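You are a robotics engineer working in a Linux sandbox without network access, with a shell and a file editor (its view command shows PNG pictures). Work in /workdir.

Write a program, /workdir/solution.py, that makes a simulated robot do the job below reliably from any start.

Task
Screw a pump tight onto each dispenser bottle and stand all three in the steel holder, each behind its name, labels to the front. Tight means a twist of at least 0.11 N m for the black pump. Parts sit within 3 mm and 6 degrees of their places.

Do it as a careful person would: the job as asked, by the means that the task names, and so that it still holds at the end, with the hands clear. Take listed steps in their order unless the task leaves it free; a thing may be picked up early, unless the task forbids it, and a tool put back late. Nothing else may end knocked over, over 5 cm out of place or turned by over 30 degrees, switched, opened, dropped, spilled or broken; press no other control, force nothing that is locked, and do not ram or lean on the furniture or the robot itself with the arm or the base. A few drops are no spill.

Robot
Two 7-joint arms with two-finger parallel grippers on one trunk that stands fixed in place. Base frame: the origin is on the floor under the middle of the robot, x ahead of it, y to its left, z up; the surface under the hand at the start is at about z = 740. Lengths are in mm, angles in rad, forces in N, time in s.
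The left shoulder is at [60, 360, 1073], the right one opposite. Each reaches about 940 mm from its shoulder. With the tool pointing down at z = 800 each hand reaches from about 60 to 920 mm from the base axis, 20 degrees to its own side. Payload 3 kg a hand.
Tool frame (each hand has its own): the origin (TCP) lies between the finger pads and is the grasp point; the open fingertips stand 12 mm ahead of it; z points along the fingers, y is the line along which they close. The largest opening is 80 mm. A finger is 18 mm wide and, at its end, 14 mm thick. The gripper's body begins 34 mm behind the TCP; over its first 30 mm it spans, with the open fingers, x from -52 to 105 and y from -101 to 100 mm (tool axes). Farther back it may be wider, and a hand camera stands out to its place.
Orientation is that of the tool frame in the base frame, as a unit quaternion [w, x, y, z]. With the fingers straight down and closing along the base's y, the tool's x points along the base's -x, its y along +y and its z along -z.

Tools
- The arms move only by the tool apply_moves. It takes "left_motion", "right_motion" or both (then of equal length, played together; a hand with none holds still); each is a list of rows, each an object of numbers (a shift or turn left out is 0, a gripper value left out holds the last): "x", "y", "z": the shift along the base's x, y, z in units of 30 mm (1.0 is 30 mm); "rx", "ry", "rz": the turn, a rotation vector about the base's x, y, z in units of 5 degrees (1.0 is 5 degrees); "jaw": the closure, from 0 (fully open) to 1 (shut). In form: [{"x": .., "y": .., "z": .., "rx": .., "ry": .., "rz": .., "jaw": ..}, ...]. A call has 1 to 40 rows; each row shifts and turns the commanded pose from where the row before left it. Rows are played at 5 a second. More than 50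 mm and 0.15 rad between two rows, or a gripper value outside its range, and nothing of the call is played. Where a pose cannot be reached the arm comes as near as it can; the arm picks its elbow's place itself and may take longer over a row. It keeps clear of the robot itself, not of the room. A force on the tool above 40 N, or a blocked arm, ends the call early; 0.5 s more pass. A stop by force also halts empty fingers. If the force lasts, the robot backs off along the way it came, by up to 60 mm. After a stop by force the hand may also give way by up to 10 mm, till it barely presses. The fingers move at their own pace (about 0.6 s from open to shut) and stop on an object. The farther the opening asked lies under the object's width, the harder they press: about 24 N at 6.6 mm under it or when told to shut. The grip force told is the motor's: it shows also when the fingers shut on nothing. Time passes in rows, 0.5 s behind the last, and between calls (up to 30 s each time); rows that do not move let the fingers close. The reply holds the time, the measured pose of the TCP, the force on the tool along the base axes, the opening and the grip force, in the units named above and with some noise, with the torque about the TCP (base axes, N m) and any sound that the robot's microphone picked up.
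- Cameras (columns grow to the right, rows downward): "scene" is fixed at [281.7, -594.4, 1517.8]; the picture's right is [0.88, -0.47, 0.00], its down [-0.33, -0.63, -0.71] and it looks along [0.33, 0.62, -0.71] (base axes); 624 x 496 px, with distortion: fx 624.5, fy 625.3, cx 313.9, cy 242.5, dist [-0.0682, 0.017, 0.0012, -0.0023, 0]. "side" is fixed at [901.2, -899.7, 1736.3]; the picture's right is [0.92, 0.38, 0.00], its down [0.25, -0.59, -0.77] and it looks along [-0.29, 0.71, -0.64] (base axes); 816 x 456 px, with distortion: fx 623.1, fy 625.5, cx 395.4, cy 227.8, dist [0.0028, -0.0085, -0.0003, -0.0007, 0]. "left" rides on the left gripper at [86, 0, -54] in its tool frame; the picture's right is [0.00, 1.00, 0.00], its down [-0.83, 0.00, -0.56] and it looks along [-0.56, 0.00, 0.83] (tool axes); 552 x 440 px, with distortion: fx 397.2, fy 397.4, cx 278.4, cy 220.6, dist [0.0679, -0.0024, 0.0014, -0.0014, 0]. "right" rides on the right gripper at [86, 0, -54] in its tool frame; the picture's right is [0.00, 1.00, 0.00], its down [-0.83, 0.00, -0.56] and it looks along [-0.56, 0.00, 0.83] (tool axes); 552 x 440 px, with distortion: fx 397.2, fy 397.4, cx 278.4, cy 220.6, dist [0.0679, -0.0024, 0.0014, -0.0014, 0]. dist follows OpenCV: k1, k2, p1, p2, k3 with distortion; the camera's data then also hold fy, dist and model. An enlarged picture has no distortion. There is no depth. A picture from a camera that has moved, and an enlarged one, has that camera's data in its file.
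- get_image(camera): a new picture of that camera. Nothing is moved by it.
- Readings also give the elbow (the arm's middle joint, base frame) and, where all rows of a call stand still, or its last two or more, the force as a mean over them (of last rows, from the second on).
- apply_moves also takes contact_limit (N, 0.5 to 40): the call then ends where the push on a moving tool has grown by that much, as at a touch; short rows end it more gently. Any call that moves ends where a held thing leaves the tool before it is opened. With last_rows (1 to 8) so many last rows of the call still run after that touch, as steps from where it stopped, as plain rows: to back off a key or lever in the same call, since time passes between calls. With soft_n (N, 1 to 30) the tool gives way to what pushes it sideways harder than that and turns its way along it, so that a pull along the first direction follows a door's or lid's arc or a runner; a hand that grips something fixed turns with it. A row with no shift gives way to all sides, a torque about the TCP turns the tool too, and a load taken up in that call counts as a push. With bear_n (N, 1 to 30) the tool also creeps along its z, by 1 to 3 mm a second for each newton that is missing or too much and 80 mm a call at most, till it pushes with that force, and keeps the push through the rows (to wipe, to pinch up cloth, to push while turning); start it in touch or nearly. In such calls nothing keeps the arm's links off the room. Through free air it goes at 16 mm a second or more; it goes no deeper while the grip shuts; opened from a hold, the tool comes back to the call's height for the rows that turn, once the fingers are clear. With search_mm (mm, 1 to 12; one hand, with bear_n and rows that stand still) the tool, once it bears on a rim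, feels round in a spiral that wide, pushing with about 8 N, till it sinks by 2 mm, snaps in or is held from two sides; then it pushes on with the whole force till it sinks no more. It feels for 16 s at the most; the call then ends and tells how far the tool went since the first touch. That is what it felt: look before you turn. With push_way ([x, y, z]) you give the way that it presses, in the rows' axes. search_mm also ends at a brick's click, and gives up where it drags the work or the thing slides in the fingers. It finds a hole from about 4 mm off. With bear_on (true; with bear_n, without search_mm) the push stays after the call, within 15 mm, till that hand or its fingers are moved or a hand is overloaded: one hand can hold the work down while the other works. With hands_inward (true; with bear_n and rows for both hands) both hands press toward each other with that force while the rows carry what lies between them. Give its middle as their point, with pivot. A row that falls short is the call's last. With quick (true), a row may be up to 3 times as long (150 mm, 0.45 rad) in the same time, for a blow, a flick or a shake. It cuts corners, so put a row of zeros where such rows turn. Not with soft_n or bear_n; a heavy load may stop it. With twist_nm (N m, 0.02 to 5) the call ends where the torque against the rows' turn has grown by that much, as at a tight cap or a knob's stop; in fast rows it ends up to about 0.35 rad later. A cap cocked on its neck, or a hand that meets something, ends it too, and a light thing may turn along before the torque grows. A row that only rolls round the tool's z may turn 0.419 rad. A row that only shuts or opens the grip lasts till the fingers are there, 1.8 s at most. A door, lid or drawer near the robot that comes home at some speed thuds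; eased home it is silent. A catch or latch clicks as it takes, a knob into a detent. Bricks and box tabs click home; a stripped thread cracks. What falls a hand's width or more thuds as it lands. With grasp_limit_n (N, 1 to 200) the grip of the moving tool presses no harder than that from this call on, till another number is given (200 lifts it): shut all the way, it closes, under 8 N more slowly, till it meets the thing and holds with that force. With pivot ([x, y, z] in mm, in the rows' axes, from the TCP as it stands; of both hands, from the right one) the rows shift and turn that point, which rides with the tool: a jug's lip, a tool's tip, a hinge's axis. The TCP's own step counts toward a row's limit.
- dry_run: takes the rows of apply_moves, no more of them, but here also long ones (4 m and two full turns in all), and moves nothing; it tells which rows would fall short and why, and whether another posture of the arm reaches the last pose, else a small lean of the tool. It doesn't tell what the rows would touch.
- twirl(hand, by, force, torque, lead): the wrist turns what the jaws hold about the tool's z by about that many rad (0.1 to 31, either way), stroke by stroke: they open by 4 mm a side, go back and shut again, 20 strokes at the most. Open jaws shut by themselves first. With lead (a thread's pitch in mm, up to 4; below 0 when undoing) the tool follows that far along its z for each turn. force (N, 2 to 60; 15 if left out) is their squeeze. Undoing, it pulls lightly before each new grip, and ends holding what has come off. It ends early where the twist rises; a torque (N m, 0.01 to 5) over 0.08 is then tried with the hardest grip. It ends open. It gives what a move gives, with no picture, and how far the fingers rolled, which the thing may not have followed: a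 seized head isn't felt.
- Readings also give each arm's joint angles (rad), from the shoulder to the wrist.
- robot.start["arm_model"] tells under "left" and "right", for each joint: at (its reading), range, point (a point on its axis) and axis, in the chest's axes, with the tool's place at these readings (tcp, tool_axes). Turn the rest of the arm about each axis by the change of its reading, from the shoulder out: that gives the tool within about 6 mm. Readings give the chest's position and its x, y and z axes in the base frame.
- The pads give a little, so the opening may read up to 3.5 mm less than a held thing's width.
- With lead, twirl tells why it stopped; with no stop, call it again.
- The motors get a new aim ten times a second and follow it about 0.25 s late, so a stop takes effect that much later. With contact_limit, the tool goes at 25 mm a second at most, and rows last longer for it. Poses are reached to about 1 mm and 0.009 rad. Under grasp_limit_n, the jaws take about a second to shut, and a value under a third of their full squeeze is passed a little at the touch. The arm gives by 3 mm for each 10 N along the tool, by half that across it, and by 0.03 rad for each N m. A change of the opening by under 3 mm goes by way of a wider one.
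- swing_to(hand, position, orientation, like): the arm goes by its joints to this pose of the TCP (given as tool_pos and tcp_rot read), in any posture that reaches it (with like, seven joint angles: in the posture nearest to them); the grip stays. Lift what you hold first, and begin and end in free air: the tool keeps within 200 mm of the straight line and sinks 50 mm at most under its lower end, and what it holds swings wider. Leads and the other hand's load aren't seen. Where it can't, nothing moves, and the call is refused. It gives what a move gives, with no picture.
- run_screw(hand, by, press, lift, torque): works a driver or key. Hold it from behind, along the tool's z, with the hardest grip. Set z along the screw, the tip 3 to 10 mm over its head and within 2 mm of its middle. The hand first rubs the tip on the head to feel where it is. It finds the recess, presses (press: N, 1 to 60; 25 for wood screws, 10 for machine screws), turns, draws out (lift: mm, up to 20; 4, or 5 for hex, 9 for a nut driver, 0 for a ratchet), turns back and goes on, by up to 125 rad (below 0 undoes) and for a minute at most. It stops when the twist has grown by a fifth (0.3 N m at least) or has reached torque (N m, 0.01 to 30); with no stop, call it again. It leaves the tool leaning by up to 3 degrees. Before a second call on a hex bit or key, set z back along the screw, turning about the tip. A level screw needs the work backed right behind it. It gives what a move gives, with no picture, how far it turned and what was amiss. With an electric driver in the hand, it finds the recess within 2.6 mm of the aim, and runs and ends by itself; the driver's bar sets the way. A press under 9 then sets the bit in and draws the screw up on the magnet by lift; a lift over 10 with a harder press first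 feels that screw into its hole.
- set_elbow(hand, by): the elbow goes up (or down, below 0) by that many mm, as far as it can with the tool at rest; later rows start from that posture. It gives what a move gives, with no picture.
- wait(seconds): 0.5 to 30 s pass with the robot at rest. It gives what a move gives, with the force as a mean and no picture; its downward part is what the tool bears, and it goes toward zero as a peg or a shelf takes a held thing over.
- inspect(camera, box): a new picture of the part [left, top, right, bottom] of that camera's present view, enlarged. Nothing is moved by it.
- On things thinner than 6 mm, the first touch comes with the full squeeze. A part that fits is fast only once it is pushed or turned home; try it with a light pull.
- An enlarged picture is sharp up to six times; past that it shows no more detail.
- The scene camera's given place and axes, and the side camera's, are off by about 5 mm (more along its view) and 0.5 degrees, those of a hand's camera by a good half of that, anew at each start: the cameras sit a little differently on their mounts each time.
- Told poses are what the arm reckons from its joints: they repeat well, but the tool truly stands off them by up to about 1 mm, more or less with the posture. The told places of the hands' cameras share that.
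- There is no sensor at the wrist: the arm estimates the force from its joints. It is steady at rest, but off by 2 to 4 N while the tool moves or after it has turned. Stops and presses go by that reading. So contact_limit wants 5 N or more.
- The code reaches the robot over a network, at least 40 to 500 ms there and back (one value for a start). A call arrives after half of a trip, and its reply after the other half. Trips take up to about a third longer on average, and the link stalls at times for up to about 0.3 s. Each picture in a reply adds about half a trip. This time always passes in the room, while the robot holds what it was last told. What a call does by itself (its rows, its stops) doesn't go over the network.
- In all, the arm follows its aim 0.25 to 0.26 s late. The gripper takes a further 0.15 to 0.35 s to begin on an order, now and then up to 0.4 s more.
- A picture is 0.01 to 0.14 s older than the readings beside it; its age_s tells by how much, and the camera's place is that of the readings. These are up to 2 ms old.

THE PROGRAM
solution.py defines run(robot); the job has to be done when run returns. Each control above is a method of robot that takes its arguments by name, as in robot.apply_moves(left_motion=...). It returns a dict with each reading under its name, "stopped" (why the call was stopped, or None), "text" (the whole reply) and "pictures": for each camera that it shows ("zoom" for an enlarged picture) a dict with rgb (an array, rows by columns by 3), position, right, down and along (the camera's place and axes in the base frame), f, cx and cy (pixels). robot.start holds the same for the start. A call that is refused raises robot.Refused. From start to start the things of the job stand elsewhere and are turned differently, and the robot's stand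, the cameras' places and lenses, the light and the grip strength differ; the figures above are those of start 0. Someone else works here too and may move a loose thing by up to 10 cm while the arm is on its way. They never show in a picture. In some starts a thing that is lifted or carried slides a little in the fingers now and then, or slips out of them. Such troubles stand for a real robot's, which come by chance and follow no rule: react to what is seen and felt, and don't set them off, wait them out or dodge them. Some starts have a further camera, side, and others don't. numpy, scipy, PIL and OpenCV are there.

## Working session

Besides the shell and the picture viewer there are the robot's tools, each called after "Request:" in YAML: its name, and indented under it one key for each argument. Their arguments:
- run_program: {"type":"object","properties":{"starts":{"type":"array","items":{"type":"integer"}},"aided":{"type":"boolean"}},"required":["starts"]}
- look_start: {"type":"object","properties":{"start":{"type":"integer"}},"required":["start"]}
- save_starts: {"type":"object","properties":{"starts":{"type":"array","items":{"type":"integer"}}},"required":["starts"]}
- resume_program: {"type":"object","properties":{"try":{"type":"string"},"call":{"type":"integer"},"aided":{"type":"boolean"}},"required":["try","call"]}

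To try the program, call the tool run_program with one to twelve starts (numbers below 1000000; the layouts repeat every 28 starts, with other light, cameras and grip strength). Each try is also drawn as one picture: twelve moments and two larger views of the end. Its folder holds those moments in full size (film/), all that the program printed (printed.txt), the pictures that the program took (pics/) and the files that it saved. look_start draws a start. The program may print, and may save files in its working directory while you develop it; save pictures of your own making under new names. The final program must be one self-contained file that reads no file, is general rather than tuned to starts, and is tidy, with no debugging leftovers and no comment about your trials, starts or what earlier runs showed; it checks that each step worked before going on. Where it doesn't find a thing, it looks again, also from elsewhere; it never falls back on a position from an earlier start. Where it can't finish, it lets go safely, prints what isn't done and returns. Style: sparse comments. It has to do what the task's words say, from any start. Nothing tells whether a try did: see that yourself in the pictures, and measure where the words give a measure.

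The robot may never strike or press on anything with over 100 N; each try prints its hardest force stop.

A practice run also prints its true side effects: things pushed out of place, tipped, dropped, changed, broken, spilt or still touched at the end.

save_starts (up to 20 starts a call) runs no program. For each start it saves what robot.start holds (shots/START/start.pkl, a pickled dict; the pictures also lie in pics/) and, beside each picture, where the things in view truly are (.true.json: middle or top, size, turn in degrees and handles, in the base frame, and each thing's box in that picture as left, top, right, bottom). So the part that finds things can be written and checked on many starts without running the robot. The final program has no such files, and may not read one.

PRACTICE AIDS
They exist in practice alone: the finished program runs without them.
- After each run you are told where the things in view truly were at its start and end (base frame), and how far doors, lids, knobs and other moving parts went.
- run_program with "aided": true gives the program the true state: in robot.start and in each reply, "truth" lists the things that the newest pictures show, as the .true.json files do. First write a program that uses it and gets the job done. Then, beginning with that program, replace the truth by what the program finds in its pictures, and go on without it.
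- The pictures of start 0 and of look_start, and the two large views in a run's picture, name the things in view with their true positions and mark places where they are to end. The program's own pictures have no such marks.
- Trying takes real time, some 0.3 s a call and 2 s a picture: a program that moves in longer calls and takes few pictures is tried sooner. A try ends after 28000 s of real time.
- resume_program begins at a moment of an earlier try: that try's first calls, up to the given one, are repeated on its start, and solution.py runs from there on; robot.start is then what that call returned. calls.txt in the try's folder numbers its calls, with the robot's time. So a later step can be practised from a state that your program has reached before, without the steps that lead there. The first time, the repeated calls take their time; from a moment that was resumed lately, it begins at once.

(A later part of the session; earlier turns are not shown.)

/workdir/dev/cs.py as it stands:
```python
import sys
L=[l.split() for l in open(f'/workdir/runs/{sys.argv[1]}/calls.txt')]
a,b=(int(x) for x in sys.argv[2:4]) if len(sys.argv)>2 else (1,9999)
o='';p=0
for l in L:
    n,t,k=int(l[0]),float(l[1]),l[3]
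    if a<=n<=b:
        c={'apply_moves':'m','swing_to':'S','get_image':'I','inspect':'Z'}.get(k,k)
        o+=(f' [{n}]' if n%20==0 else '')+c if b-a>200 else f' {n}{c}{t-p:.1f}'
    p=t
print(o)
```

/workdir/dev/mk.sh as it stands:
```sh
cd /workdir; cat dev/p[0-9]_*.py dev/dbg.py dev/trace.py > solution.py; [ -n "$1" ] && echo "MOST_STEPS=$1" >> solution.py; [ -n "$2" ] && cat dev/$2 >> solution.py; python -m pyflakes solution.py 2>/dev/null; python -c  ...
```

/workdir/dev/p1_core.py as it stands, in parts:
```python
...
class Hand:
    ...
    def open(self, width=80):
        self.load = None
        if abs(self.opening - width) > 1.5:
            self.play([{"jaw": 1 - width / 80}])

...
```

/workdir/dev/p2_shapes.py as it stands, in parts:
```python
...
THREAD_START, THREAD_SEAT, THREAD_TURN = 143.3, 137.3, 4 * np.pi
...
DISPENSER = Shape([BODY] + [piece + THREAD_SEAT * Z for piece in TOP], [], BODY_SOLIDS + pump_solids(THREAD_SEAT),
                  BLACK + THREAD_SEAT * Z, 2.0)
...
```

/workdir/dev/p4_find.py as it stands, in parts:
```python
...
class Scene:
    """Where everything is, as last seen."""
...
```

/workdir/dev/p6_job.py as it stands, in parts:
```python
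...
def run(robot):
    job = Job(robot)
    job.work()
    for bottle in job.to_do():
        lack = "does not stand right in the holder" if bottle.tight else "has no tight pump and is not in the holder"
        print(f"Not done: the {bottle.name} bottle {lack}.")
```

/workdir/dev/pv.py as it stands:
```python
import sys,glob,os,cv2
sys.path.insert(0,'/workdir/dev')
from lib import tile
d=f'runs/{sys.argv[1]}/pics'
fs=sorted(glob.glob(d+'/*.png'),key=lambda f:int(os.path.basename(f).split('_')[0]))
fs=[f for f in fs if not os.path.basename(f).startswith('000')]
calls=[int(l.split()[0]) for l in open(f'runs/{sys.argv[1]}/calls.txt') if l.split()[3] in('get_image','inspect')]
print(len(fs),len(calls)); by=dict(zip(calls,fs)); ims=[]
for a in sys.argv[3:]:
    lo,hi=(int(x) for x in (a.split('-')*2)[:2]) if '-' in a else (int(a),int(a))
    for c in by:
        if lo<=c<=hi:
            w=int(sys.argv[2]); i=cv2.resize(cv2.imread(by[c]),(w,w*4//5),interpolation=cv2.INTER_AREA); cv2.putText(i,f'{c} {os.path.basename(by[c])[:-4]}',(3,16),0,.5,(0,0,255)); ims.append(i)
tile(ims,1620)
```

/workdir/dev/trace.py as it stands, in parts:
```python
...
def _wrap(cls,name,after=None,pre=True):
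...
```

Request:
run_program:
  starts: [70006,70024,84006,84017,84003,84005,84009,84013,84016,84020,84023,84026]

```text
start 70006: the program ran to its end; ended at 1383 s after 751 calls; force stops 0; side effects: none; picture: runs/045_start70006/film.png
truly, at the start (base frame, mm): steel bottle holder middle [606.0, 140.0, 762.0], turned -88.0 degrees; shampoo dispenser bottle middle [557.0, 343.0, 816.0], turned 127.0 degrees; conditioner dispenser bottle middle [713.0, 500.0, 816.0], turned -118.0 degrees; shower gel dispenser bottle middle [542.0, 482.0, 816.0], turned -144.0 degrees; black pump middle [479.0, 18.0, 834.0], turned -114.0 degrees; black pump middle [446.0, -33.0, 834.0], turned -139.0 degrees; black pump middle [408.0, -90.0, 834.0], turned -119.0 degrees; white draining rack middle [453.0, -41.0, 807.0], turned -124.0 degrees
truly, at the end (base frame, mm): steel bottle holder middle [606.0, 140.0, 762.0], turned -88.0 degrees; shampoo dispenser bottle middle [604.0, 223.0, 823.0], turned -88.0 degrees; conditioner dispenser bottle middle [606.0, 140.0, 823.0], turned -87.0 degrees; shower gel dispenser bottle middle [608.0, 59.0, 823.0], turned -89.0 degrees; black pump middle [593.0, 222.0, 843.0], turned -88.0 degrees; black pump middle [597.0, 59.0, 843.0], turned -89.0 degrees; black pump middle [595.0, 140.0, 843.0], turned -89.0 degrees
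Trying again: the left hand did not get through: stopped in row 4 (left hand): the held thing left the tool; the commanded pose is now the measured one.

start 70024: the program ran to its end; ended at 1439 s after 781 calls; force stops 0; side effects: none; picture: runs/045_start70024/film.png
truly, at the start (base frame, mm): steel bottle holder middle [593.0, 59.0, 762.0], turned 175.0 degrees; shampoo dispenser bottle middle [530.0, 234.0, 816.0], turned 115.0 degrees; conditioner dispenser bottle middle [631.0, 423.0, 816.0], turned -141.0 degrees; shower gel dispenser bottle middle [442.0, 295.0, 816.0], turned 40.0 degrees; black pump middle [482.0, -56.0, 752.0], turned -115.0 degrees; black pump middle [444.0, -187.0, 834.0], turned -120.0 degrees; black pump middle [425.0, -253.0, 834.0], turned -100.0 degrees; white draining rack middle [453.0, -193.0, 807.0], turned -105.0 degrees
truly, at the end (base frame, mm): steel bottle holder middle [593.0, 59.0, 762.0], turned 175.0 degrees; shampoo dispenser bottle middle [674.0, 52.0, 823.0], turned 175.0 degrees; conditioner dispenser bottle middle [593.0, 58.0, 823.0], turned 176.0 degrees; shower gel dispenser bottle middle [512.0, 67.0, 823.0], turned 174.0 degrees; black pump middle [594.0, 69.0, 843.0], turned 175.0 degrees; black pump middle [675.0, 63.0, 843.0], turned 175.0 degrees; black pump middle [516.0, 77.0, 843.0], turned 159.0 degrees

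start 84006: the program ran to its end; ended at 1304 s after 752 calls; force stops 0; side effects: none; picture: runs/045_start84006/film.png
truly, at the start (base frame, mm): steel bottle holder middle [606.0, 140.0, 762.0], turned -88.0 degrees; shampoo dispenser bottle middle [557.0, 343.0, 816.0], turned 127.0 degrees; conditioner dispenser bottle middle [713.0, 500.0, 816.0], turned -118.0 degrees; shower gel dispenser bottle middle [542.0, 482.0, 816.0], turned -144.0 degrees; black pump middle [479.0, 18.0, 834.0], turned -114.0 degrees; black pump middle [446.0, -33.0, 834.0], turned -139.0 degrees; black pump middle [408.0, -90.0, 834.0], turned -119.0 degrees; white draining rack middle [453.0, -41.0, 807.0], turned -124.0 degrees
truly, at the end (base frame, mm): steel bottle holder middle [606.0, 140.0, 762.0], turned -88.0 degrees; shampoo dispenser bottle middle [602.0, 222.0, 823.0], turned -89.0 degrees; conditioner dispenser bottle middle [605.0, 140.0, 823.0], turned -89.0 degrees; shower gel dispenser bottle middle [608.0, 58.0, 823.0], turned -89.0 degrees; black pump middle [591.0, 222.0, 843.0], turned -87.0 degrees; black pump middle [597.0, 58.0, 843.0], turned -90.0 degrees; black pump middle [594.0, 140.0, 843.0], turned -90.0 degrees
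Trying again: the left hand did not get through: stopped in row 4 (left hand): the held thing left the tool; the commanded pose is now the measured one.

start 84017: the program ran to its end; ended at 1166 s after 682 calls; force stops 0; side effects: none; picture: runs/045_start84017/film.png
truly, at the start (base frame, mm): steel bottle holder middle [723.0, 11.0, 762.0], turned -12.0 degrees; shampoo dispenser bottle middle [569.0, 182.0, 816.0], turned 75.0 degrees; conditioner dispenser bottle middle [703.0, 340.0, 816.0], turned -155.0 degrees; shower gel dispenser bottle middle [657.0, 235.0, 816.0], turned -47.0 degrees; black pump middle [606.0, -181.0, 834.0], turned -101.0 degrees; black pump middle [585.0, -238.0, 834.0], turned -126.0 degrees; black pump middle [560.0, -302.0, 834.0], turned -106.0 degrees; white draining rack middle [594.0, -244.0, 807.0], turned -111.0 degrees
truly, at the end (base frame, mm): steel bottle holder middle [723.0, 11.0, 762.0], turned -12.0 degrees; shampoo dispenser bottle middle [643.0, 27.0, 823.0], turned -12.0 degrees; conditioner dispenser bottle middle [723.0, 11.0, 823.0], turned -10.0 degrees; shower gel dispenser bottle middle [802.0, -6.0, 823.0], turned -12.0 degrees; black pump middle [641.0, 17.0, 843.0], turned -12.0 degrees; black pump middle [800.0, -17.0, 843.0], turned -12.0 degrees; black pump middle [721.0, 0.0, 843.0], turned -12.0 degrees; white draining rack middle [594.0, -244.0, 807.0], turned -111.0 degrees

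start 84003: the program ran to its end; ended at 1287 s after 765 calls; force stops 0; side effects: none; picture: runs/045_start84003/film.png
truly, at the start (base frame, mm): steel bottle holder middle [543.0, 137.0, 762.0], turned 135.0 degrees; shampoo dispenser bottle middle [651.0, 300.0, 816.0], turned -14.0 degrees; conditioner dispenser bottle middle [719.0, 458.0, 816.0], turned -61.0 degrees; shower gel dispenser bottle middle [460.0, 417.0, 816.0], turned -96.0 degrees; black pump middle [543.0, -58.0, 834.0], turned -90.0 degrees; black pump middle [532.0, -117.0, 834.0], turned -115.0 degrees; black pump middle [532.0, -288.0, 752.0], turned -87.0 degrees; white draining rack middle [542.0, -122.0, 807.0], turned -100.0 degrees; leaflet middle [892.0, 168.0, 873.0], turned -93.0 degrees
truly, at the end (base frame, mm): steel bottle holder middle [543.0, 137.0, 762.0], turned 135.0 degrees; shampoo dispenser bottle middle [602.0, 79.0, 823.0], turned 134.0 degrees; conditioner dispenser bottle middle [543.0, 136.0, 823.0], turned 136.0 degrees; shower gel dispenser bottle middle [486.0, 196.0, 823.0], turned 134.0 degrees; black pump middle [494.0, 204.0, 843.0], turned 134.0 degrees; black pump middle [610.0, 87.0, 843.0], turned 134.0 degrees; black pump middle [551.0, 144.0, 843.0], turned 136.0 degrees

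start 84005: the program ran to its end; ended at 1416 s after 796 calls; force stops 0; side effects: none; picture: runs/045_start84005/film.png
truly, at the start (base frame, mm): steel bottle holder middle [647.0, 27.0, 762.0], turned -115.0 degrees; shampoo dispenser bottle middle [598.0, 211.0, 816.0], turned 74.0 degrees; conditioner dispenser bottle middle [647.0, 302.0, 816.0], turned -116.0 degrees; shower gel dispenser bottle middle [425.0, 355.0, 816.0], turned 75.0 degrees; black pump middle [606.0, -236.0, 834.0], turned -58.0 degrees; black pump middle [628.0, -292.0, 834.0], turned -83.0 degrees; black pump middle [693.0, -390.0, 752.0], turned -12.0 degrees; white draining rack middle [639.0, -290.0, 807.0], turned -68.0 degrees; leaflet middle [915.0, 120.0, 873.0], turned -92.0 degrees
truly, at the end (base frame, mm): steel bottle holder middle [647.0, 27.0, 762.0], turned -115.0 degrees; shampoo dispenser bottle middle [683.0, 101.0, 823.0], turned -115.0 degrees; conditioner dispenser bottle middle [645.0, 27.0, 823.0], turned -114.0 degrees; shower gel dispenser bottle middle [612.0, -46.0, 823.0], turned -114.0 degrees; black pump middle [673.0, 105.0, 843.0], turned -116.0 degrees; black pump middle [635.0, 32.0, 843.0], turned -116.0 degrees; black pump middle [602.0, -42.0, 843.0], turned -115.0 degrees; white draining rack middle [639.0, -290.0, 807.0], turned -68.0 degrees

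start 84009: the program ran to its end; ended at 1315 s after 731 calls; force stops 0; side effects: none; picture: runs/045_start84009/film.png
truly, at the start (base frame, mm): steel bottle holder middle [523.0, 68.0, 762.0], turned 42.0 degrees; shampoo dispenser bottle middle [401.0, 253.0, 816.0], turned 91.0 degrees; conditioner dispenser bottle middle [525.0, 242.0, 816.0], turned -84.0 degrees; shower gel dispenser bottle middle [365.0, 375.0, 816.0], turned 105.0 degrees; black pump middle [383.0, -215.0, 834.0], turned -72.0 degrees; black pump middle [391.0, -275.0, 834.0], turned -97.0 degrees; black pump middle [400.0, -432.0, 752.0], turned 85.0 degrees; white draining rack middle [402.0, -277.0, 807.0], turned -82.0 degrees; leaflet middle [792.0, -46.0, 873.0], turned -91.0 degrees
truly, at the end (base frame, mm): steel bottle holder middle [523.0, 68.0, 762.0], turned 42.0 degrees; shampoo dispenser bottle middle [463.0, 14.0, 823.0], turned 42.0 degrees; conditioner dispenser bottle middle [524.0, 69.0, 823.0], turned 43.0 degrees; shower gel dispenser bottle middle [584.0, 123.0, 823.0], turned 42.0 degrees; black pump middle [531.0, 61.0, 843.0], turned 43.0 degrees; black pump middle [470.0, 6.0, 843.0], turned 43.0 degrees; black pump middle [592.0, 115.0, 843.0], turned 43.0 degrees; white draining rack middle [402.0, -277.0, 807.0], turned -82.0 degrees

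start 84013: the program ran to its end; ended at 1356 s after 800 calls; force stops 0; side effects: none; picture: runs/045_start84013/film.png
truly, at the start (base frame, mm): steel bottle holder middle [562.0, 39.0, 762.0], turned 89.0 degrees; shampoo dispenser bottle middle [460.0, 239.0, 816.0], turned 141.0 degrees; conditioner dispenser bottle middle [678.0, 350.0, 816.0], turned -126.0 degrees; shower gel dispenser bottle middle [427.0, 413.0, 816.0], turned -174.0 degrees; black pump middle [527.0, -205.0, 834.0], turned -68.0 degrees; black pump middle [540.0, -264.0, 834.0], turned -93.0 degrees; black pump middle [578.0, -412.0, 752.0], turned 74.0 degrees; white draining rack middle [551.0, -264.0, 807.0], turned -78.0 degrees; leaflet middle [787.0, 60.0, 873.0], turned -91.0 degrees
truly, at the end (base frame, mm): steel bottle holder middle [562.0, 39.0, 762.0], turned 89.0 degrees; shampoo dispenser bottle middle [560.0, -43.0, 823.0], turned 89.0 degrees; conditioner dispenser bottle middle [562.0, 39.0, 823.0], turned 90.0 degrees; shower gel dispenser bottle middle [563.0, 121.0, 823.0], turned 89.0 degrees; black pump middle [571.0, -43.0, 843.0], turned 88.0 degrees; black pump middle [573.0, 39.0, 843.0], turned 90.0 degrees; black pump middle [574.0, 121.0, 843.0], turned 90.0 degrees; white draining rack middle [551.0, -264.0, 807.0], turned -78.0 degrees

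start 84016: the program ran to its end; ended at 1561 s after 816 calls; force stops 0; side effects: none; picture: runs/045_start84016/film.png
truly, at the start (base frame, mm): steel bottle holder middle [634.0, -21.0, 762.0], turned 13.0 degrees; shampoo dispenser bottle middle [676.0, 164.0, 816.0], turned -141.0 degrees; conditioner dispenser bottle middle [595.0, 373.0, 816.0], turned -105.0 degrees; shower gel dispenser bottle middle [430.0, 396.0, 816.0], turned -149.0 degrees; black pump middle [557.0, -167.0, 834.0], turned -67.0 degrees; black pump middle [570.0, -226.0, 834.0], turned -92.0 degrees; black pump middle [607.0, -363.0, 752.0], turned 87.0 degrees; white draining rack middle [581.0, -226.0, 807.0], turned -77.0 degrees
truly, at the end (base frame, mm): steel bottle holder middle [634.0, -21.0, 762.0], turned 13.0 degrees; shampoo dispenser bottle middle [554.0, -41.0, 823.0], turned 13.0 degrees; conditioner dispenser bottle middle [635.0, -22.0, 823.0], turned 15.0 degrees; shower gel dispenser bottle middle [715.0, -3.0, 823.0], turned 14.0 degrees; black pump middle [557.0, -51.0, 843.0], turned 13.0 degrees; black pump middle [637.0, -33.0, 843.0], turned 13.0 degrees; black pump middle [717.0, -13.0, 843.0], turned 13.0 degrees

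start 84020: the program ran to its end; ended at 1367 s after 741 calls; force stops 0; side effects: none; picture: runs/045_start84020/film.png
truly, at the start (base frame, mm): steel bottle holder middle [535.0, -2.0, 762.0], turned -21.0 degrees; shampoo dispenser bottle middle [466.0, 237.0, 816.0], turned 167.0 degrees; conditioner dispenser bottle middle [694.0, 399.0, 816.0], turned 52.0 degrees; shower gel dispenser bottle middle [471.0, 389.0, 816.0], turned 55.0 degrees; black pump middle [547.0, -152.0, 834.0], turned -85.0 degrees; black pump middle [542.0, -212.0, 834.0], turned -110.0 degrees; black pump middle [536.0, -281.0, 834.0], turned -90.0 degrees; white draining rack middle [552.0, -216.0, 807.0], turned -95.0 degrees
truly, at the end (base frame, mm): steel bottle holder middle [535.0, -2.0, 762.0], turned -21.0 degrees; shampoo dispenser bottle middle [459.0, 29.0, 823.0], turned -21.0 degrees; conditioner dispenser bottle middle [536.0, -1.0, 823.0], turned -20.0 degrees; shower gel dispenser bottle middle [612.0, -32.0, 823.0], turned -21.0 degrees; black pump middle [455.0, 18.0, 843.0], turned -21.0 degrees; black pump middle [608.0, -42.0, 843.0], turned -21.0 degrees; black pump middle [532.0, -11.0, 843.0], turned -21.0 degrees; white draining rack middle [552.0, -216.0, 807.0], turned -95.0 degrees

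start 84023: the program ran to its end; ended at 1497 s after 830 calls; force stops 0; side effects: none; picture: runs/045_start84023/film.png
truly, at the start (base frame, mm): steel bottle holder middle [764.0, 119.0, 762.0], turned 88.0 degrees; shampoo dispenser bottle middle [528.0, 166.0, 816.0], turned 134.0 degrees; conditioner dispenser bottle middle [660.0, 381.0, 816.0], turned -146.0 degrees; shower gel dispenser bottle middle [649.0, 279.0, 816.0], turned -48.0 degrees; black pump middle [676.0, -48.0, 752.0], turned -69.0 degrees; black pump middle [690.0, -283.0, 834.0], turned -85.0 degrees; black pump middle [714.0, -348.0, 834.0], turned -65.0 degrees; white draining rack middle [701.0, -282.0, 807.0], turned -70.0 degrees
truly, at the end (base frame, mm): steel bottle holder middle [764.0, 119.0, 762.0], turned 88.0 degrees; shampoo dispenser bottle middle [761.0, 37.0, 823.0], turned 87.0 degrees; conditioner dispenser bottle middle [764.0, 120.0, 823.0], turned 89.0 degrees; shower gel dispenser bottle middle [766.0, 201.0, 823.0], turned 88.0 degrees; black pump middle [775.0, 119.0, 843.0], turned 87.0 degrees; black pump middle [772.0, 37.0, 843.0], turned 87.0 degrees; black pump middle [777.0, 201.0, 843.0], turned 88.0 degrees
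Trying again: the right hand did not get through: stopped in row 10 (right hand): the held thing left the tool; the commanded pose is now the measured one.
Trying again: the right arm did not get through: stopped (right hand): the held thing left the tool; the commanded pose is now the measured one.

start 84026: the program ran to its end; ended at 1551 s after 867 calls; force stops 0; side effects: none; picture: runs/045_start84026/film.png
truly, at the start (base frame, mm): steel bottle holder middle [576.0, 217.0, 762.0], turned 176.0 degrees; shampoo dispenser bottle middle [431.0, 313.0, 816.0], turned -100.0 degrees; conditioner dispenser bottle middle [643.0, 466.0, 816.0], turned -158.0 degrees; shower gel dispenser bottle middle [448.0, 439.0, 816.0], turned 42.0 degrees; black pump middle [470.0, 111.0, 753.0], turned 79.0 degrees; black pump middle [500.0, -13.0, 834.0], turned -91.0 degrees; black pump middle [516.0, -80.0, 834.0], turned -71.0 degrees; white draining rack middle [511.0, -13.0, 807.0], turned -76.0 degrees
truly, at the end (base frame, mm): steel bottle holder middle [576.0, 217.0, 762.0], turned 176.0 degrees; shampoo dispenser bottle middle [658.0, 211.0, 823.0], turned 176.0 degrees; conditioner dispenser bottle middle [577.0, 217.0, 823.0], turned 176.0 degrees; shower gel dispenser bottle middle [496.0, 223.0, 823.0], turned 176.0 degrees; black pump middle [577.0, 228.0, 843.0], turned 176.0 degrees; black pump middle [497.0, 234.0, 843.0], turned 175.0 degrees; black pump middle [658.0, 222.0, 843.0], turned 176.0 degrees
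Trying again: the left hand did not get through: stopped in row 7 (left hand): the held thing left the tool; the commanded pose is now the measured one.
Trying again: the right arm did not get through: stopped (right hand): the held thing left the tool; the commanded pose is now the measured one.
```

```bash
cd /workdir && export OMP_NUM_THREADS=1 OPENBLAS_NUM_THREADS=1 && python - <<'E'
import re,subprocess,glob
def seq(d): return ''.join({'apply_moves':'m','swing_to':'S','get_image':'I','inspect':'Z'}[l.split()[3]] for l in open(d+'/calls.txt'))
for d in sorted(glob.glob('runs/045_*')):
    s=seq(d); print(d[-5:],'times steadied:',[m.end() for m in re.finditer('ZmZmZmZ[mS]{2,8}Zm{5,12}S[mS]{0,3}Z',s)])
s=seq('runs/045_start70024'); a=[m.end() for m in re.finditer('ZmZmZmZ[mS]{2,8}Zm{5,12}S[mS]{0,3}Z',s)][1]; b=a+s[a:].index('SISI')
print(s[a:b]); subprocess.run(['python','dev/pv.py','045_start70024','320',f'{a}-{b}']); subprocess.run(['python','dev/cs.py','045_start70024',str(a),str(b)])
E
```

```text
183 183
 598Z0.2 599m1.6 600S3.4 601Z0.2 602m1.3 603m3.0 604m0.9 605m0.9 606m1.8 607m2.7 608m2.5 609m2.1 610m2.3 611I0.2 612m1.0 613m1.3 614m0.9 615m2.1 616m2.3 617m4.0 618m0.9 619m2.1 620m1.6 621m1.4 622m2.3 623m3.3 624m2.1 625m1.5 626m5.6 627Z0.2 628m1.3 629m2.9 630m0.9 631m0.9 632m0.9 633m0.9 634m1.8 635m4.5 636m1.5 637m1.7 638m1.5 639m5.6 640Z0.2 641m1.2 642m2.9 643m0.9 644m1.0 645m0.9 646m0.9 647m2.0 648m4.6 649m1.5 650m1.9 651m1.5 652m5.6 653Z0.2 654m1.2 655m3.0 656m0.9 657m0.9 658m1.0 659m1.8 660m4.6 661m1.5 662m1.3 663m1.5 664m5.6 665Z0.2 666m1.4 667m2.9 668m0.9 669m1.0 670m0.8 671m1.0 672m1.8 673m1.9 674m0.8 675m1.0 676m0.8 677m0.9 678m1.4 679m1.5 680m5.5 681Z0.2 682m1.2 683m3.0 684m0.9 685m0.9 686m1.8 687m0.9 688m0.9 689m1.0 690m1.3 691m1.5 692Z0.2 693m1.6 694S4.6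 695m1.4 696m3.5 697S2.5
70006 times steadied: [134, 367, 590]
70024 times steadied: [95, 598]
84003 times steadied: [318, 589]
84005 times steadied: [329, 616]
84006 times steadied: [133, 587]
84009 times steadied: [59, 298, 569]
84013 times steadied: [100, 618]
84016 times steadied: [96, 338, 648]
84017 times steadied: [63, 292, 515]
84020 times steadied: [114, 331, 563]
84023 times steadied: [71, 293, 351, 653]
84026 times steadied: [101, 354, 687]
mSZmmmmmmmmmImmmmmmmmmmmmmmmZmmmmmmmmmmmmZmmmmmmmmmmmmZmmmmmmmmmmmZmmmmmmmmmmmmmmmZmmmmmmmmmmZmSmmS
```

View /workdir/dev/m.jpg

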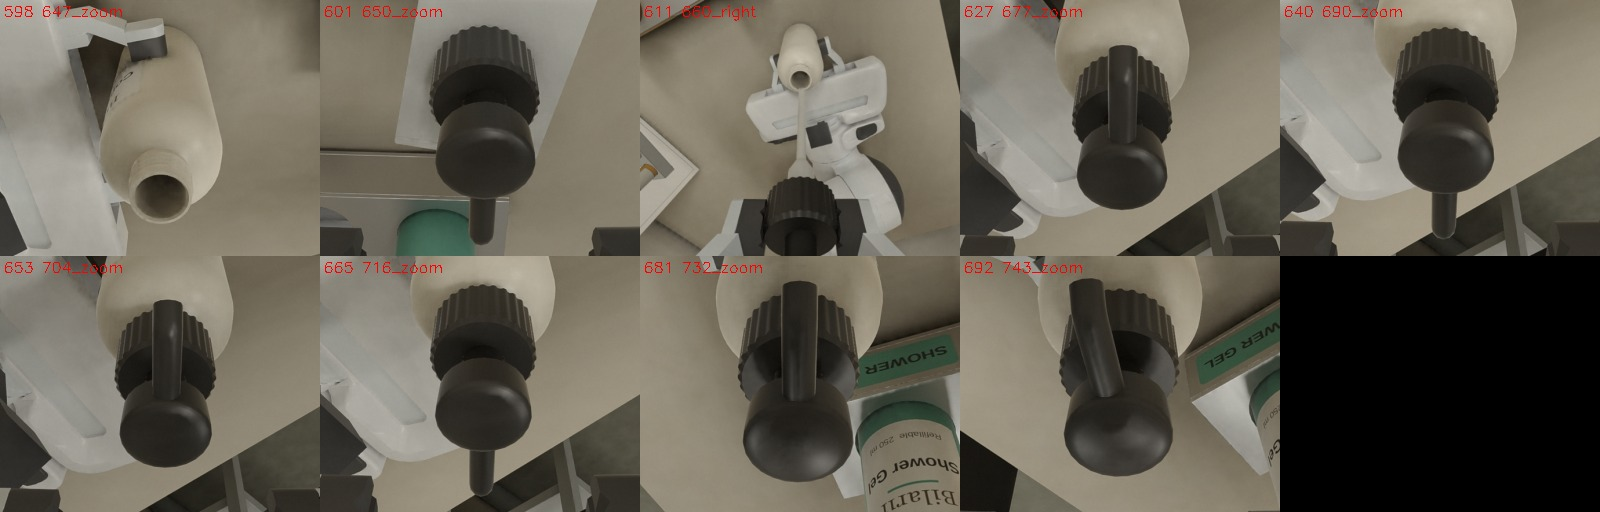

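View /workdir/runs/045_start84006/film.png

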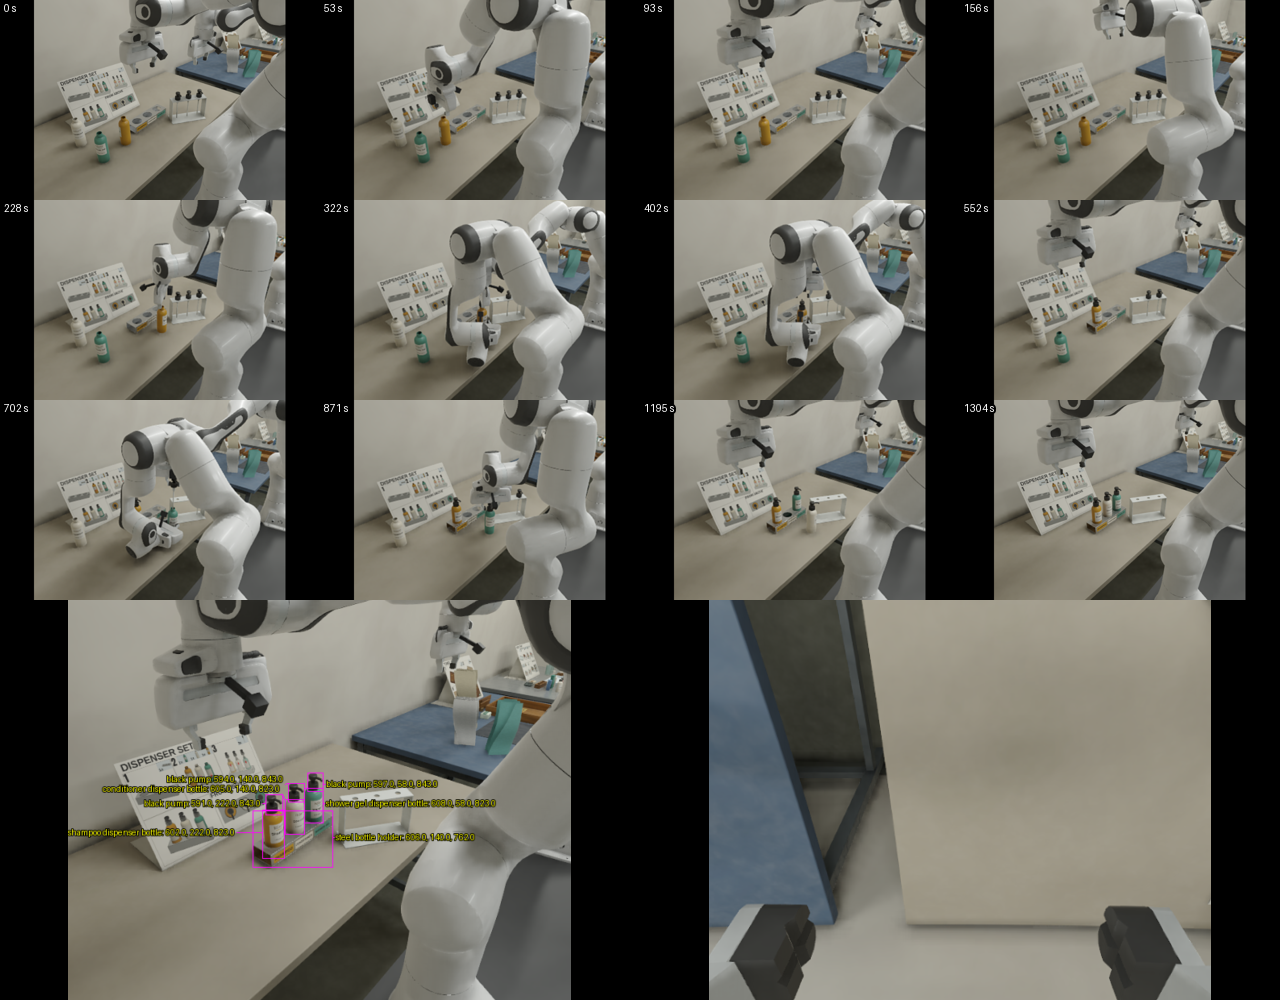

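```bash
cd /workdir && export OMP_NUM_THREADS=1 OPENBLAS_NUM_THREADS=1 && python dev/cs.py 045_start70024 300 430; python dev/pv.py 045_start70024 320 305-425
```

```text
 300m2.9 301Z0.2 302m3.1 303Z0.2 304m3.0 305Z0.2 306S3.9 307S3.1 308S3.4 309Z0.2 310m1.8 311m4.6 312m1.7 313m1.8 314S1.8 315Z0.3 316m1.5 317S4.2 318Z0.2 319m1.4 320m2.9 321m1.1 322m1.3 323m2.7 324m2.4 325m2.1 326m2.4 327m1.3 328I0.2 329m1.1 330m1.3 331m0.9 332m2.1 333m2.3 334m3.7 335m0.9 336m2.1 337m1.3 338m2.3 339m4.3 340m2.2 341m1.5 342m5.5 343Z0.2 344m1.3 345m3.0 346m1.8 347m4.5 348m1.6 349m1.2 350m1.5 351m5.6 352Z0.2 353m1.3 354m2.9 355m1.8 356m4.5 357m1.5 358m1.1 359m1.5 360m5.5 361Z0.2 362m1.3 363m3.0 364m1.2 365m1.1 366m0.9 367m1.8 368m4.5 369m1.5 370m1.7 371m1.5 372m5.5 373Z0.2 374m1.3 375m2.9 376m0.9 377m0.9 378m0.9 379m0.9 380m1.8 381m0.9 382m0.9 383m0.9 384m0.9 385m0.9 386m0.9 387m0.9 388m0.9 389m0.9 390m1.1 391m1.5 392Z0.2 393m1.7 394S3.5 395m1.4 396m3.5 397S3.1 398S2.8 399I0.2 400S1.7 401I0.2 402S1.9 403I0.2 404S1.4 405I0.2 406S3.2 407S2.7 408m1.3 409I0.2 410S1.6 411I0.2 412S2.5 413I0.2 414S2.1 415I0.2 416S2.5 417S4.9 418Z0.2 419m3.1 420Z0.2 421m3.0 422Z0.2 423m3.0 424Z0.2 425S5.3 426m2.5 427S3.8 428Z0.2 429m1.0 430m2.9
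183 183
```

View /workdir/dev/m.jpg

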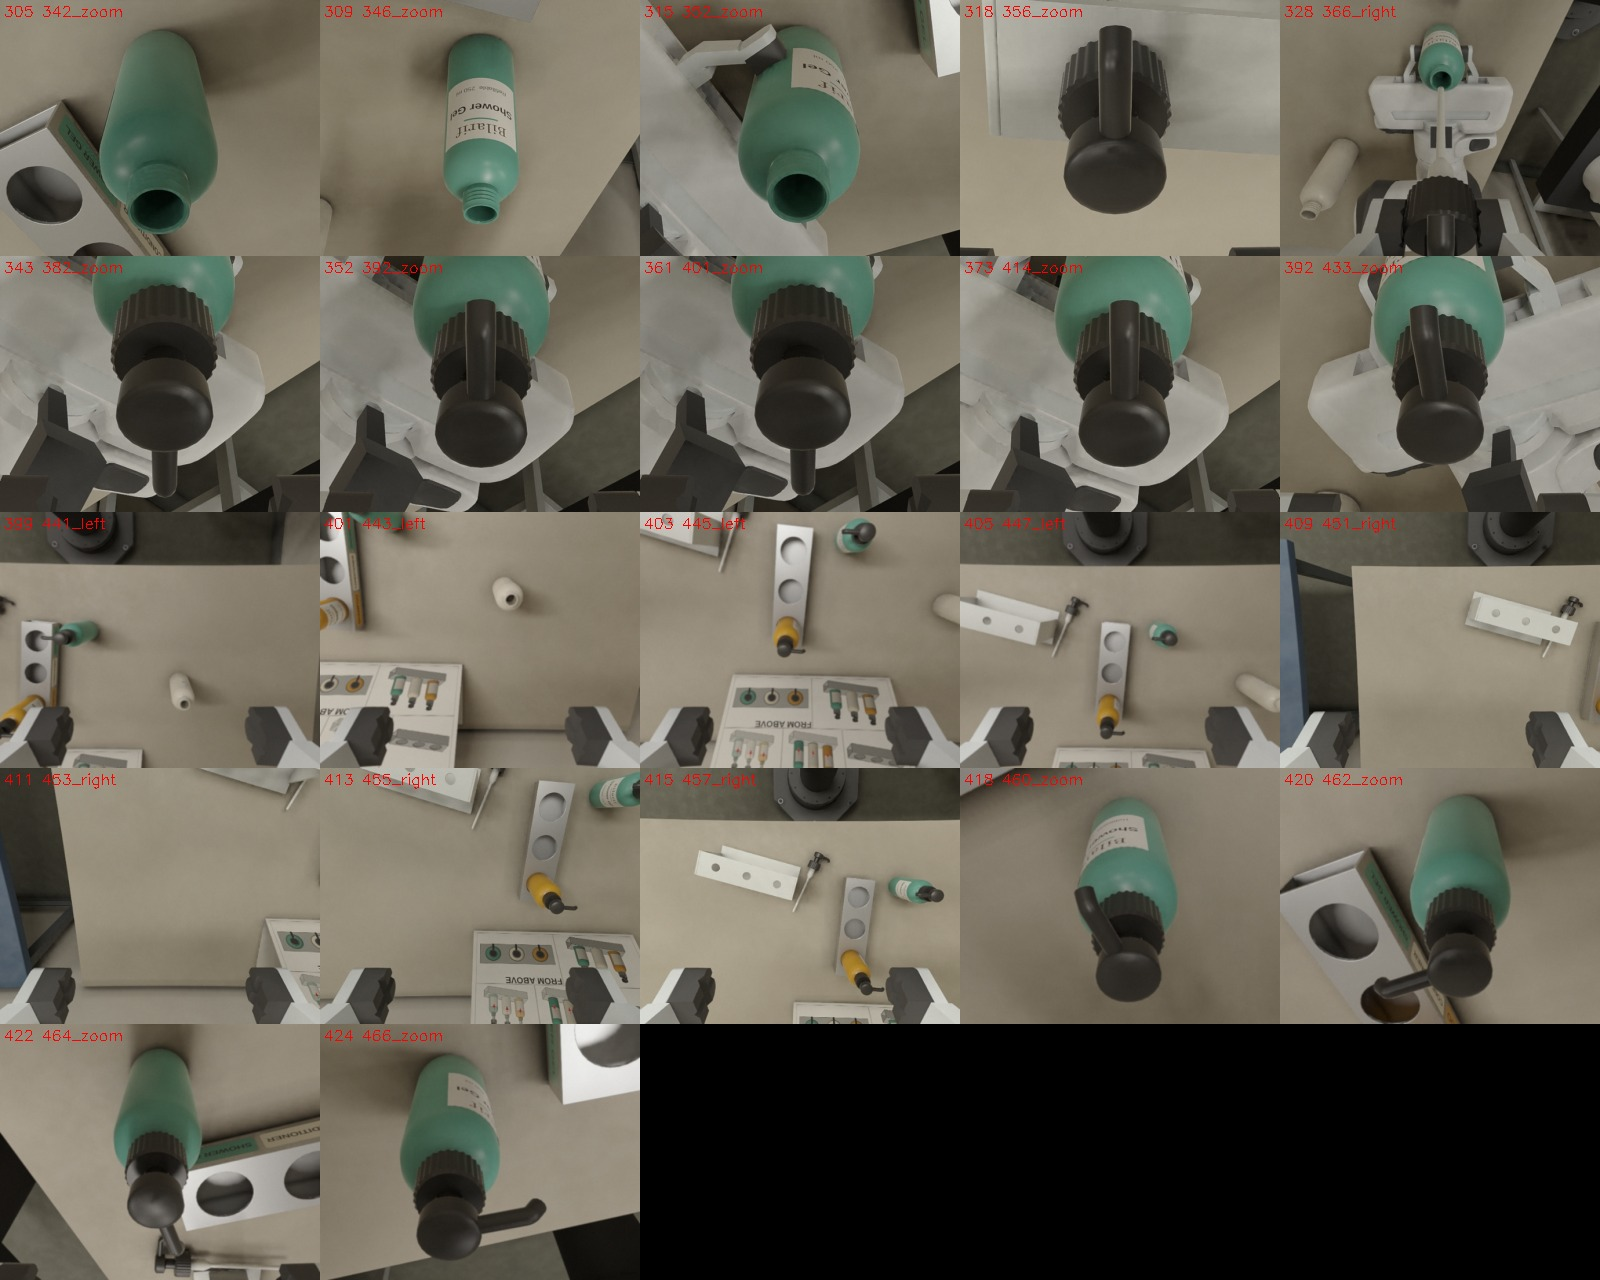

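```bash
cd /workdir && export OMP_NUM_THREADS=1 OPENBLAS_NUM_THREADS=1 && cat > dev/x_fall.py <<'E'

_up2=Scene.update
def _update2(s,v):
    first=s.leaflet.place is None; _up2(s,v)
    for b in s.bottles if first else []:
        if b.name=='shampoo':
            print('found as dispenser:',b.shape is DISPENSER); b.shape,b.turned,b.tight,b.label=DISPENSER,THREAD_TURN+0.1,True,0.0
    if s.bottles[0].checked: raise SystemError('shampoo done')
Scene.update=_update2
_wrap(Job,'sits_tight',lambda s,r,*a:str(r),False)
E
bash dev/mk.sh 6 x_fall.py; python dev/cs.py 044_start70024 296 306
```

```text
 296m2.5 297m2.7 298m1.2 299m1.7 300m1.5 301m1.3 302S5.0 303I0.2 304S2.3 305I0.2 306S1.9
```

Request:
resume_program:
  try: "044_start70024"
  call: 302
  aided: true

```text
start 70024: the program ran to its end; ended at 972 s after 198 calls; force stops 0; side effects: none; picture: runs/046_start70024/film.png
truly, at the start (base frame, mm): steel bottle holder middle [593.0, 59.0, 762.0], turned 175.0 degrees; shampoo dispenser bottle middle [530.0, 234.0, 816.0], turned 115.0 degrees; conditioner dispenser bottle middle [631.0, 423.0, 816.0], turned -141.0 degrees; shower gel dispenser bottle middle [442.0, 295.0, 816.0], turned 40.0 degrees; black pump middle [482.0, -56.0, 752.0], turned -115.0 degrees; black pump middle [444.0, -187.0, 834.0], turned -120.0 degrees; black pump middle [425.0, -253.0, 834.0], turned -100.0 degrees; white draining rack middle [453.0, -193.0, 807.0], turned -105.0 degrees
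truly, at the end (base frame, mm): steel bottle holder middle [593.0, 59.0, 762.0], turned 175.0 degrees; shampoo dispenser bottle middle [675.0, 51.0, 823.0], turned 175.0 degrees; conditioner dispenser bottle middle [631.0, 423.0, 816.0], turned -141.0 degrees; shower gel dispenser bottle middle [442.0, 295.0, 816.0], turned 40.0 degrees; black pump middle [482.0, -56.0, 752.0], turned -115.0 degrees; black pump middle [676.0, 62.0, 843.0], turned 174.0 degrees; black pump middle [425.0, -253.0, 834.0], turned -100.0 degrees
```

```bash
cd /workdir && cat dev/p[0-9]_*.py > solution.py && cmp solution.py runs/045_start84026/solution.py && echo "final restored"; cut -c1-190 runs/046_start70024/log.txt | grep -a -v '      off' | head -70
```

```text
final restored
update=> v2-9 holder(594.7,56.4,740.0 174.7) rack(457.4,-191.6,740.0 74.8) leaflet(834.7,108.7,740.0 -91.3) shampoo*(774.0,-171.4,764.8 ax145.1 roll164) conditi(637.6,422.8,740.0 37.9) showe
edge (323.9,-47.5,740.0 -89.9)
found as dispenser: True
true_up #20 v10 L
 look_round=> v10 conditi(630.9,423.2,740.0 37.9) 0.85 TRUE[631, 423, 816] -141 t0 mount [ 0.64  0.87 -3.84] 
true_up #29 v14 R
 look_round=> v14 pump(437.1,-255.5,875.0 -100.2) 0.86 TRUE[425, -253, 834] -100 t0 mount [-0.42 -2.02 -4.13] 
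read_holder #38 v18
bring_to_work #41 v19 shampoo*(774.0,-171.4,764.8 ax145.1 roll164)
 plan=> [R,G(z88 yaw0 lean90),(566.7,151.7,740.0 0.0)] 
 sight=> v19 shampoo*(770.3,-172.7,764.8 ax145.0 roll161) 0.91 TRUE[707, -129, 766] 145 t90 
    swing #50 6.1s [ 698. -121.  818.] [ 696. -168.  815.] at [ 696. -168.  816.] dq [ 0.    0.   -0.   -0.    0.    0.01 -0.  ]
    swing #51 1.7s [ 696. -168.  816.] [ 699. -163.  879.] at [ 699. -162.  879.] dq [-0.02 -0.    0.02 -0.   -0.01  0.01  0.01]
    swing #52 2.8s [ 699. -162.  879.] [635. 139. 949.] at [635. 139. 948.] dq [ 0.  0. -0. -0.  0.  0.  0.]
    swing #53 1.1s [635. 139. 948.] [563. 152. 878.] at [564. 151. 878.] dq [-0.   -0.    0.    0.   -0.01 -0.   -0.  ]
 check_grip=> #53 v19 grip(-88.0,0.5,3.6 ax-0.2 roll-19) shampoo*(567.2,150.4,790.4 -161.2 t0.3) w51.0 TRUE[567, 150, 861] 180 t0 
      #56 t=746.0 apply_moves stopped: stopped in row 4 (right hand): the force on the tool changed by as much as was asked; the commanded pose now l []
      #57 t=747.3 apply_moves stopped: stopped in row 3 (right hand): the force on the tool changed by as much as was asked; the commanded pose now l []
    landed #57 9.6 at [562.7 152.3 834. ] TRUE[566, 152, 816] 180 t1
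 feed=> #57 (566.8,152.3,746.0 -161.2) for (566.7,151.7,740.0 -161.3) 
update=> v20-27 holder(591.8,58.9,740.0 174.7) rack(452.6,-191.7,740.0 74.8) leaflet(834.7,108.7,740.0 -91.3) shampoo*(566.1,153.2,740.0 -165.7) conditi(632.4,421.7,740.0 26.4) shower (442.8
fit_pump #79 v28 shampoo*(566.1,153.2,740.0 -165.7) G(z59 yaw222 lean90)
 look_round=> v28 shampoo*(567.7,152.7,740.0 -167.4) 0.92 TRUE[567, 152, 816] 180 t0 mount [-0.3  -2.32 -3.88] 
 steady #87 v32 shampoo*(567.7,152.7,740.0 -167.4) G(z59 yaw222 lean90)
  sight=> v32 shampoo*(568.5,154.2,740.0 -167.4) 0.88 TRUE[567, 152, 816] 180 t0 
  sight=> v33 shampoo*(568.1,152.2,740.0 -167.4) 0.90 TRUE[567, 152, 816] 180 t0 
 sight=> v34 pump(567.8,152.6,877.5 -168.0) 0.71 TRUE[565, 163, 837] -168 t0 
 stroke=> #111 0.36 750 z893.2 gf23.1 0.21/30.4 0.30/30.4 0.25/30.4 0.48/30.7 0.53/31.0 0.53/31.0 0.16/46.1 
  sight=> v35 pump(568.2,152.6,877.8 179.1) 0.67 TRUE[567, 163, 837] 179 t0 
 sits_tight=> True 
 let_go #113 v36
update=> v36-43 holder(593.5,58.4,740.0 174.8) rack(454.5,-192.9,740.0 74.9) leaflet(834.7,108.7,740.0 -91.3) shampoo*(567.6,150.9,740.0 179.0) conditi(632.1,422.5,740.0 59.4) shower (443.0,
stand #137 v44 shampoo*(567.6,150.9,740.0 179.0)
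 look_round=> v44 shampoo*(567.1,151.7,740.0 179.0) 0.89 TRUE[567, 152, 816] 179 t0 mount [ 0.67  0.65 -3.95] 
  label 179.0 rel 0.0
 plan=> [L,G(z153 yaw-90 lean0),(675.1,51.1,747.0 174.8)] 
 sight=> v48 shampoo*(566.9,152.0,740.0 179.0) 0.88 TRUE[567, 152, 816] 179 t0 
 check_grip=> #157 v49 grip(-1.0,0.5,153.3 -89.9) shampoo*(674.1,50.7,809.8 174.8) w30.4 TRUE[674, 51, 885] 175 t0 
 sight=> v50 holder(593.3,58.5,740.0 174.5) 0.93 TRUE[593, 59, 762] 175 t0 
      #164 t=921.7 apply_moves stopped: stopped in row 7 (left hand): the force on the tool changed by as much as was asked; the commanded pose now li []
      #165 t=923.1 apply_moves stopped: stopped in row 4 (left hand): the force on the tool changed by as much as was asked; the commanded pose now li []
    landed #165 5.1 at [675.5  51.3 900.7] TRUE[675, 51, 823] 175 t0
 feed=> #165 (674.8,50.5,747.4 174.8) for (674.9,50.7,747.0 174.5) 
 sight=> v51 shampoo*(675.3,51.0,747.0 174.5) 0.76 TRUE[675, 51, 823] 175 t0 
 sight=> v52 holder(593.3,58.6,740.0 174.5) 0.95 TRUE[593, 59, 762] 175 t0 
 look_round=> v53 shampoo*(675.1,51.1,747.0 175.1) 0.77 TRUE[675, 51, 823] 175 t0 mount [ 0.62  0.49 -4.45] 
update=> v57-64 holder(593.6,57.7,740.0 174.6) rack(454.1,-192.4,740.0 74.7) leaflet(834.7,108.7,740.0 -91.3) shampoo*(683.8,57.9,747.0 -164.4) conditi(631.9,422.5,740.0 82.3) shower (442.9,
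Traceback (most recent call last):
  File "solution.py", line 1778, in run
    else: _run(robot)
          ~~~~^^^^^^^
  File "solution.py", line 1741, in run
    job.work()
    ~~~~~~~~^^
  File "solution.py", line 1720, in work
    self.survey()
    ~~~~~~~~~~~^^
  File "solution.py", line 1378, in survey
    self.scene.update(views)
    ~~~~~~~~~~~~~~~~~^^^^^^^
  File "solution.py", line 1870, in _update2
    if s.bottles[0].checked: raise SystemError('shampoo done')
                             ^^^^^^^^^^^^^^^^^^^^^^^^^^^^^^^^^
SystemError: shampoo done
```

```bash
cd /workdir && export OMP_NUM_THREADS=1 OPENBLAS_NUM_THREADS=1 && cmp solution.py runs/045_start84026/solution.py && echo identical && python -c "import solution; print(callable(solution.run))" && grep -n -e 'print(' -e 'truth' -e 'pickle' -e '[^._a-z]open(' -e '^import' -e '^from' solution.py; grep -n '# [A-Za-z]' solution.py | cut -c1-135; for d in runs/045_*; do echo -n "${d#*start}:$(grep -c -e 'left the tool' -e slipped $d/printed.txt)/$(grep -c . $d/printed.txt) "; done
```

```text
identical
True
5:import contextlib
6:import functools
7:import itertools
9:import cv2
10:import numpy as np
11:from numpy.linalg import inv as inverse
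12:from scipy import ndimage
13:from scipy.sparse.csgraph import dijkstra
14:from scipy.spatial.transform import Rotation
322:    def open(self, width=80):
1733:                print(f"Trying again: {trouble}.")
1744:        print(f"Not done: the {bottle.name} bottle {lack}.")
183:        # The elbow is stretched at 0.47 rad, well before its stop.
346:# Every part has z up and -y to its front (label, spout, names).  A pump's origin is the middle of
347:# its collar's lower edge, any other part's the middle of its foot.
469:# The leaflet's last solid is the wall behind it.
476:# Flat pieces of the parts, to search for.
1010:        # After a setback, chance has a say among the ways to do a step.
1021:        # Beside the robot's stand and past the table's ends there may be furniture.
1084:        # Only the swings of the best way so far are worked out; long ones that are not are trusted less and less.
1268:            # A part that hangs by its collar or its body doesn't swing between the pads.
1325:            # A rim that is met a little early tells that the load has slid down in the fingers.
1347:# Where the left hand looks over the table from, mirrored for the right: x, y, z, yaw and lean in degrees.
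1356:# Where along a lying part the fingertips may push, and from how far off.
1591:        # Fingers that slip far round a tight collar would get caught on the spout.
1598:            # Fingers that slip ride up on the collar's corners.
1610:        # The twist is told roughly, so the fingers must have slid round the collar, or have felt it amply twice.
1662:        # A hand that leans far toward its camera's side can't see the holder.
1677:            # A fall may have loosened the pump.
70006:1/1 70024:0/0 84003:0/0 84005:0/0 84006:1/1 84009:0/0 84013:0/0 84016:0/0 84017:0/0 84020:0/0 84023:2/2 84026:2/2 
```

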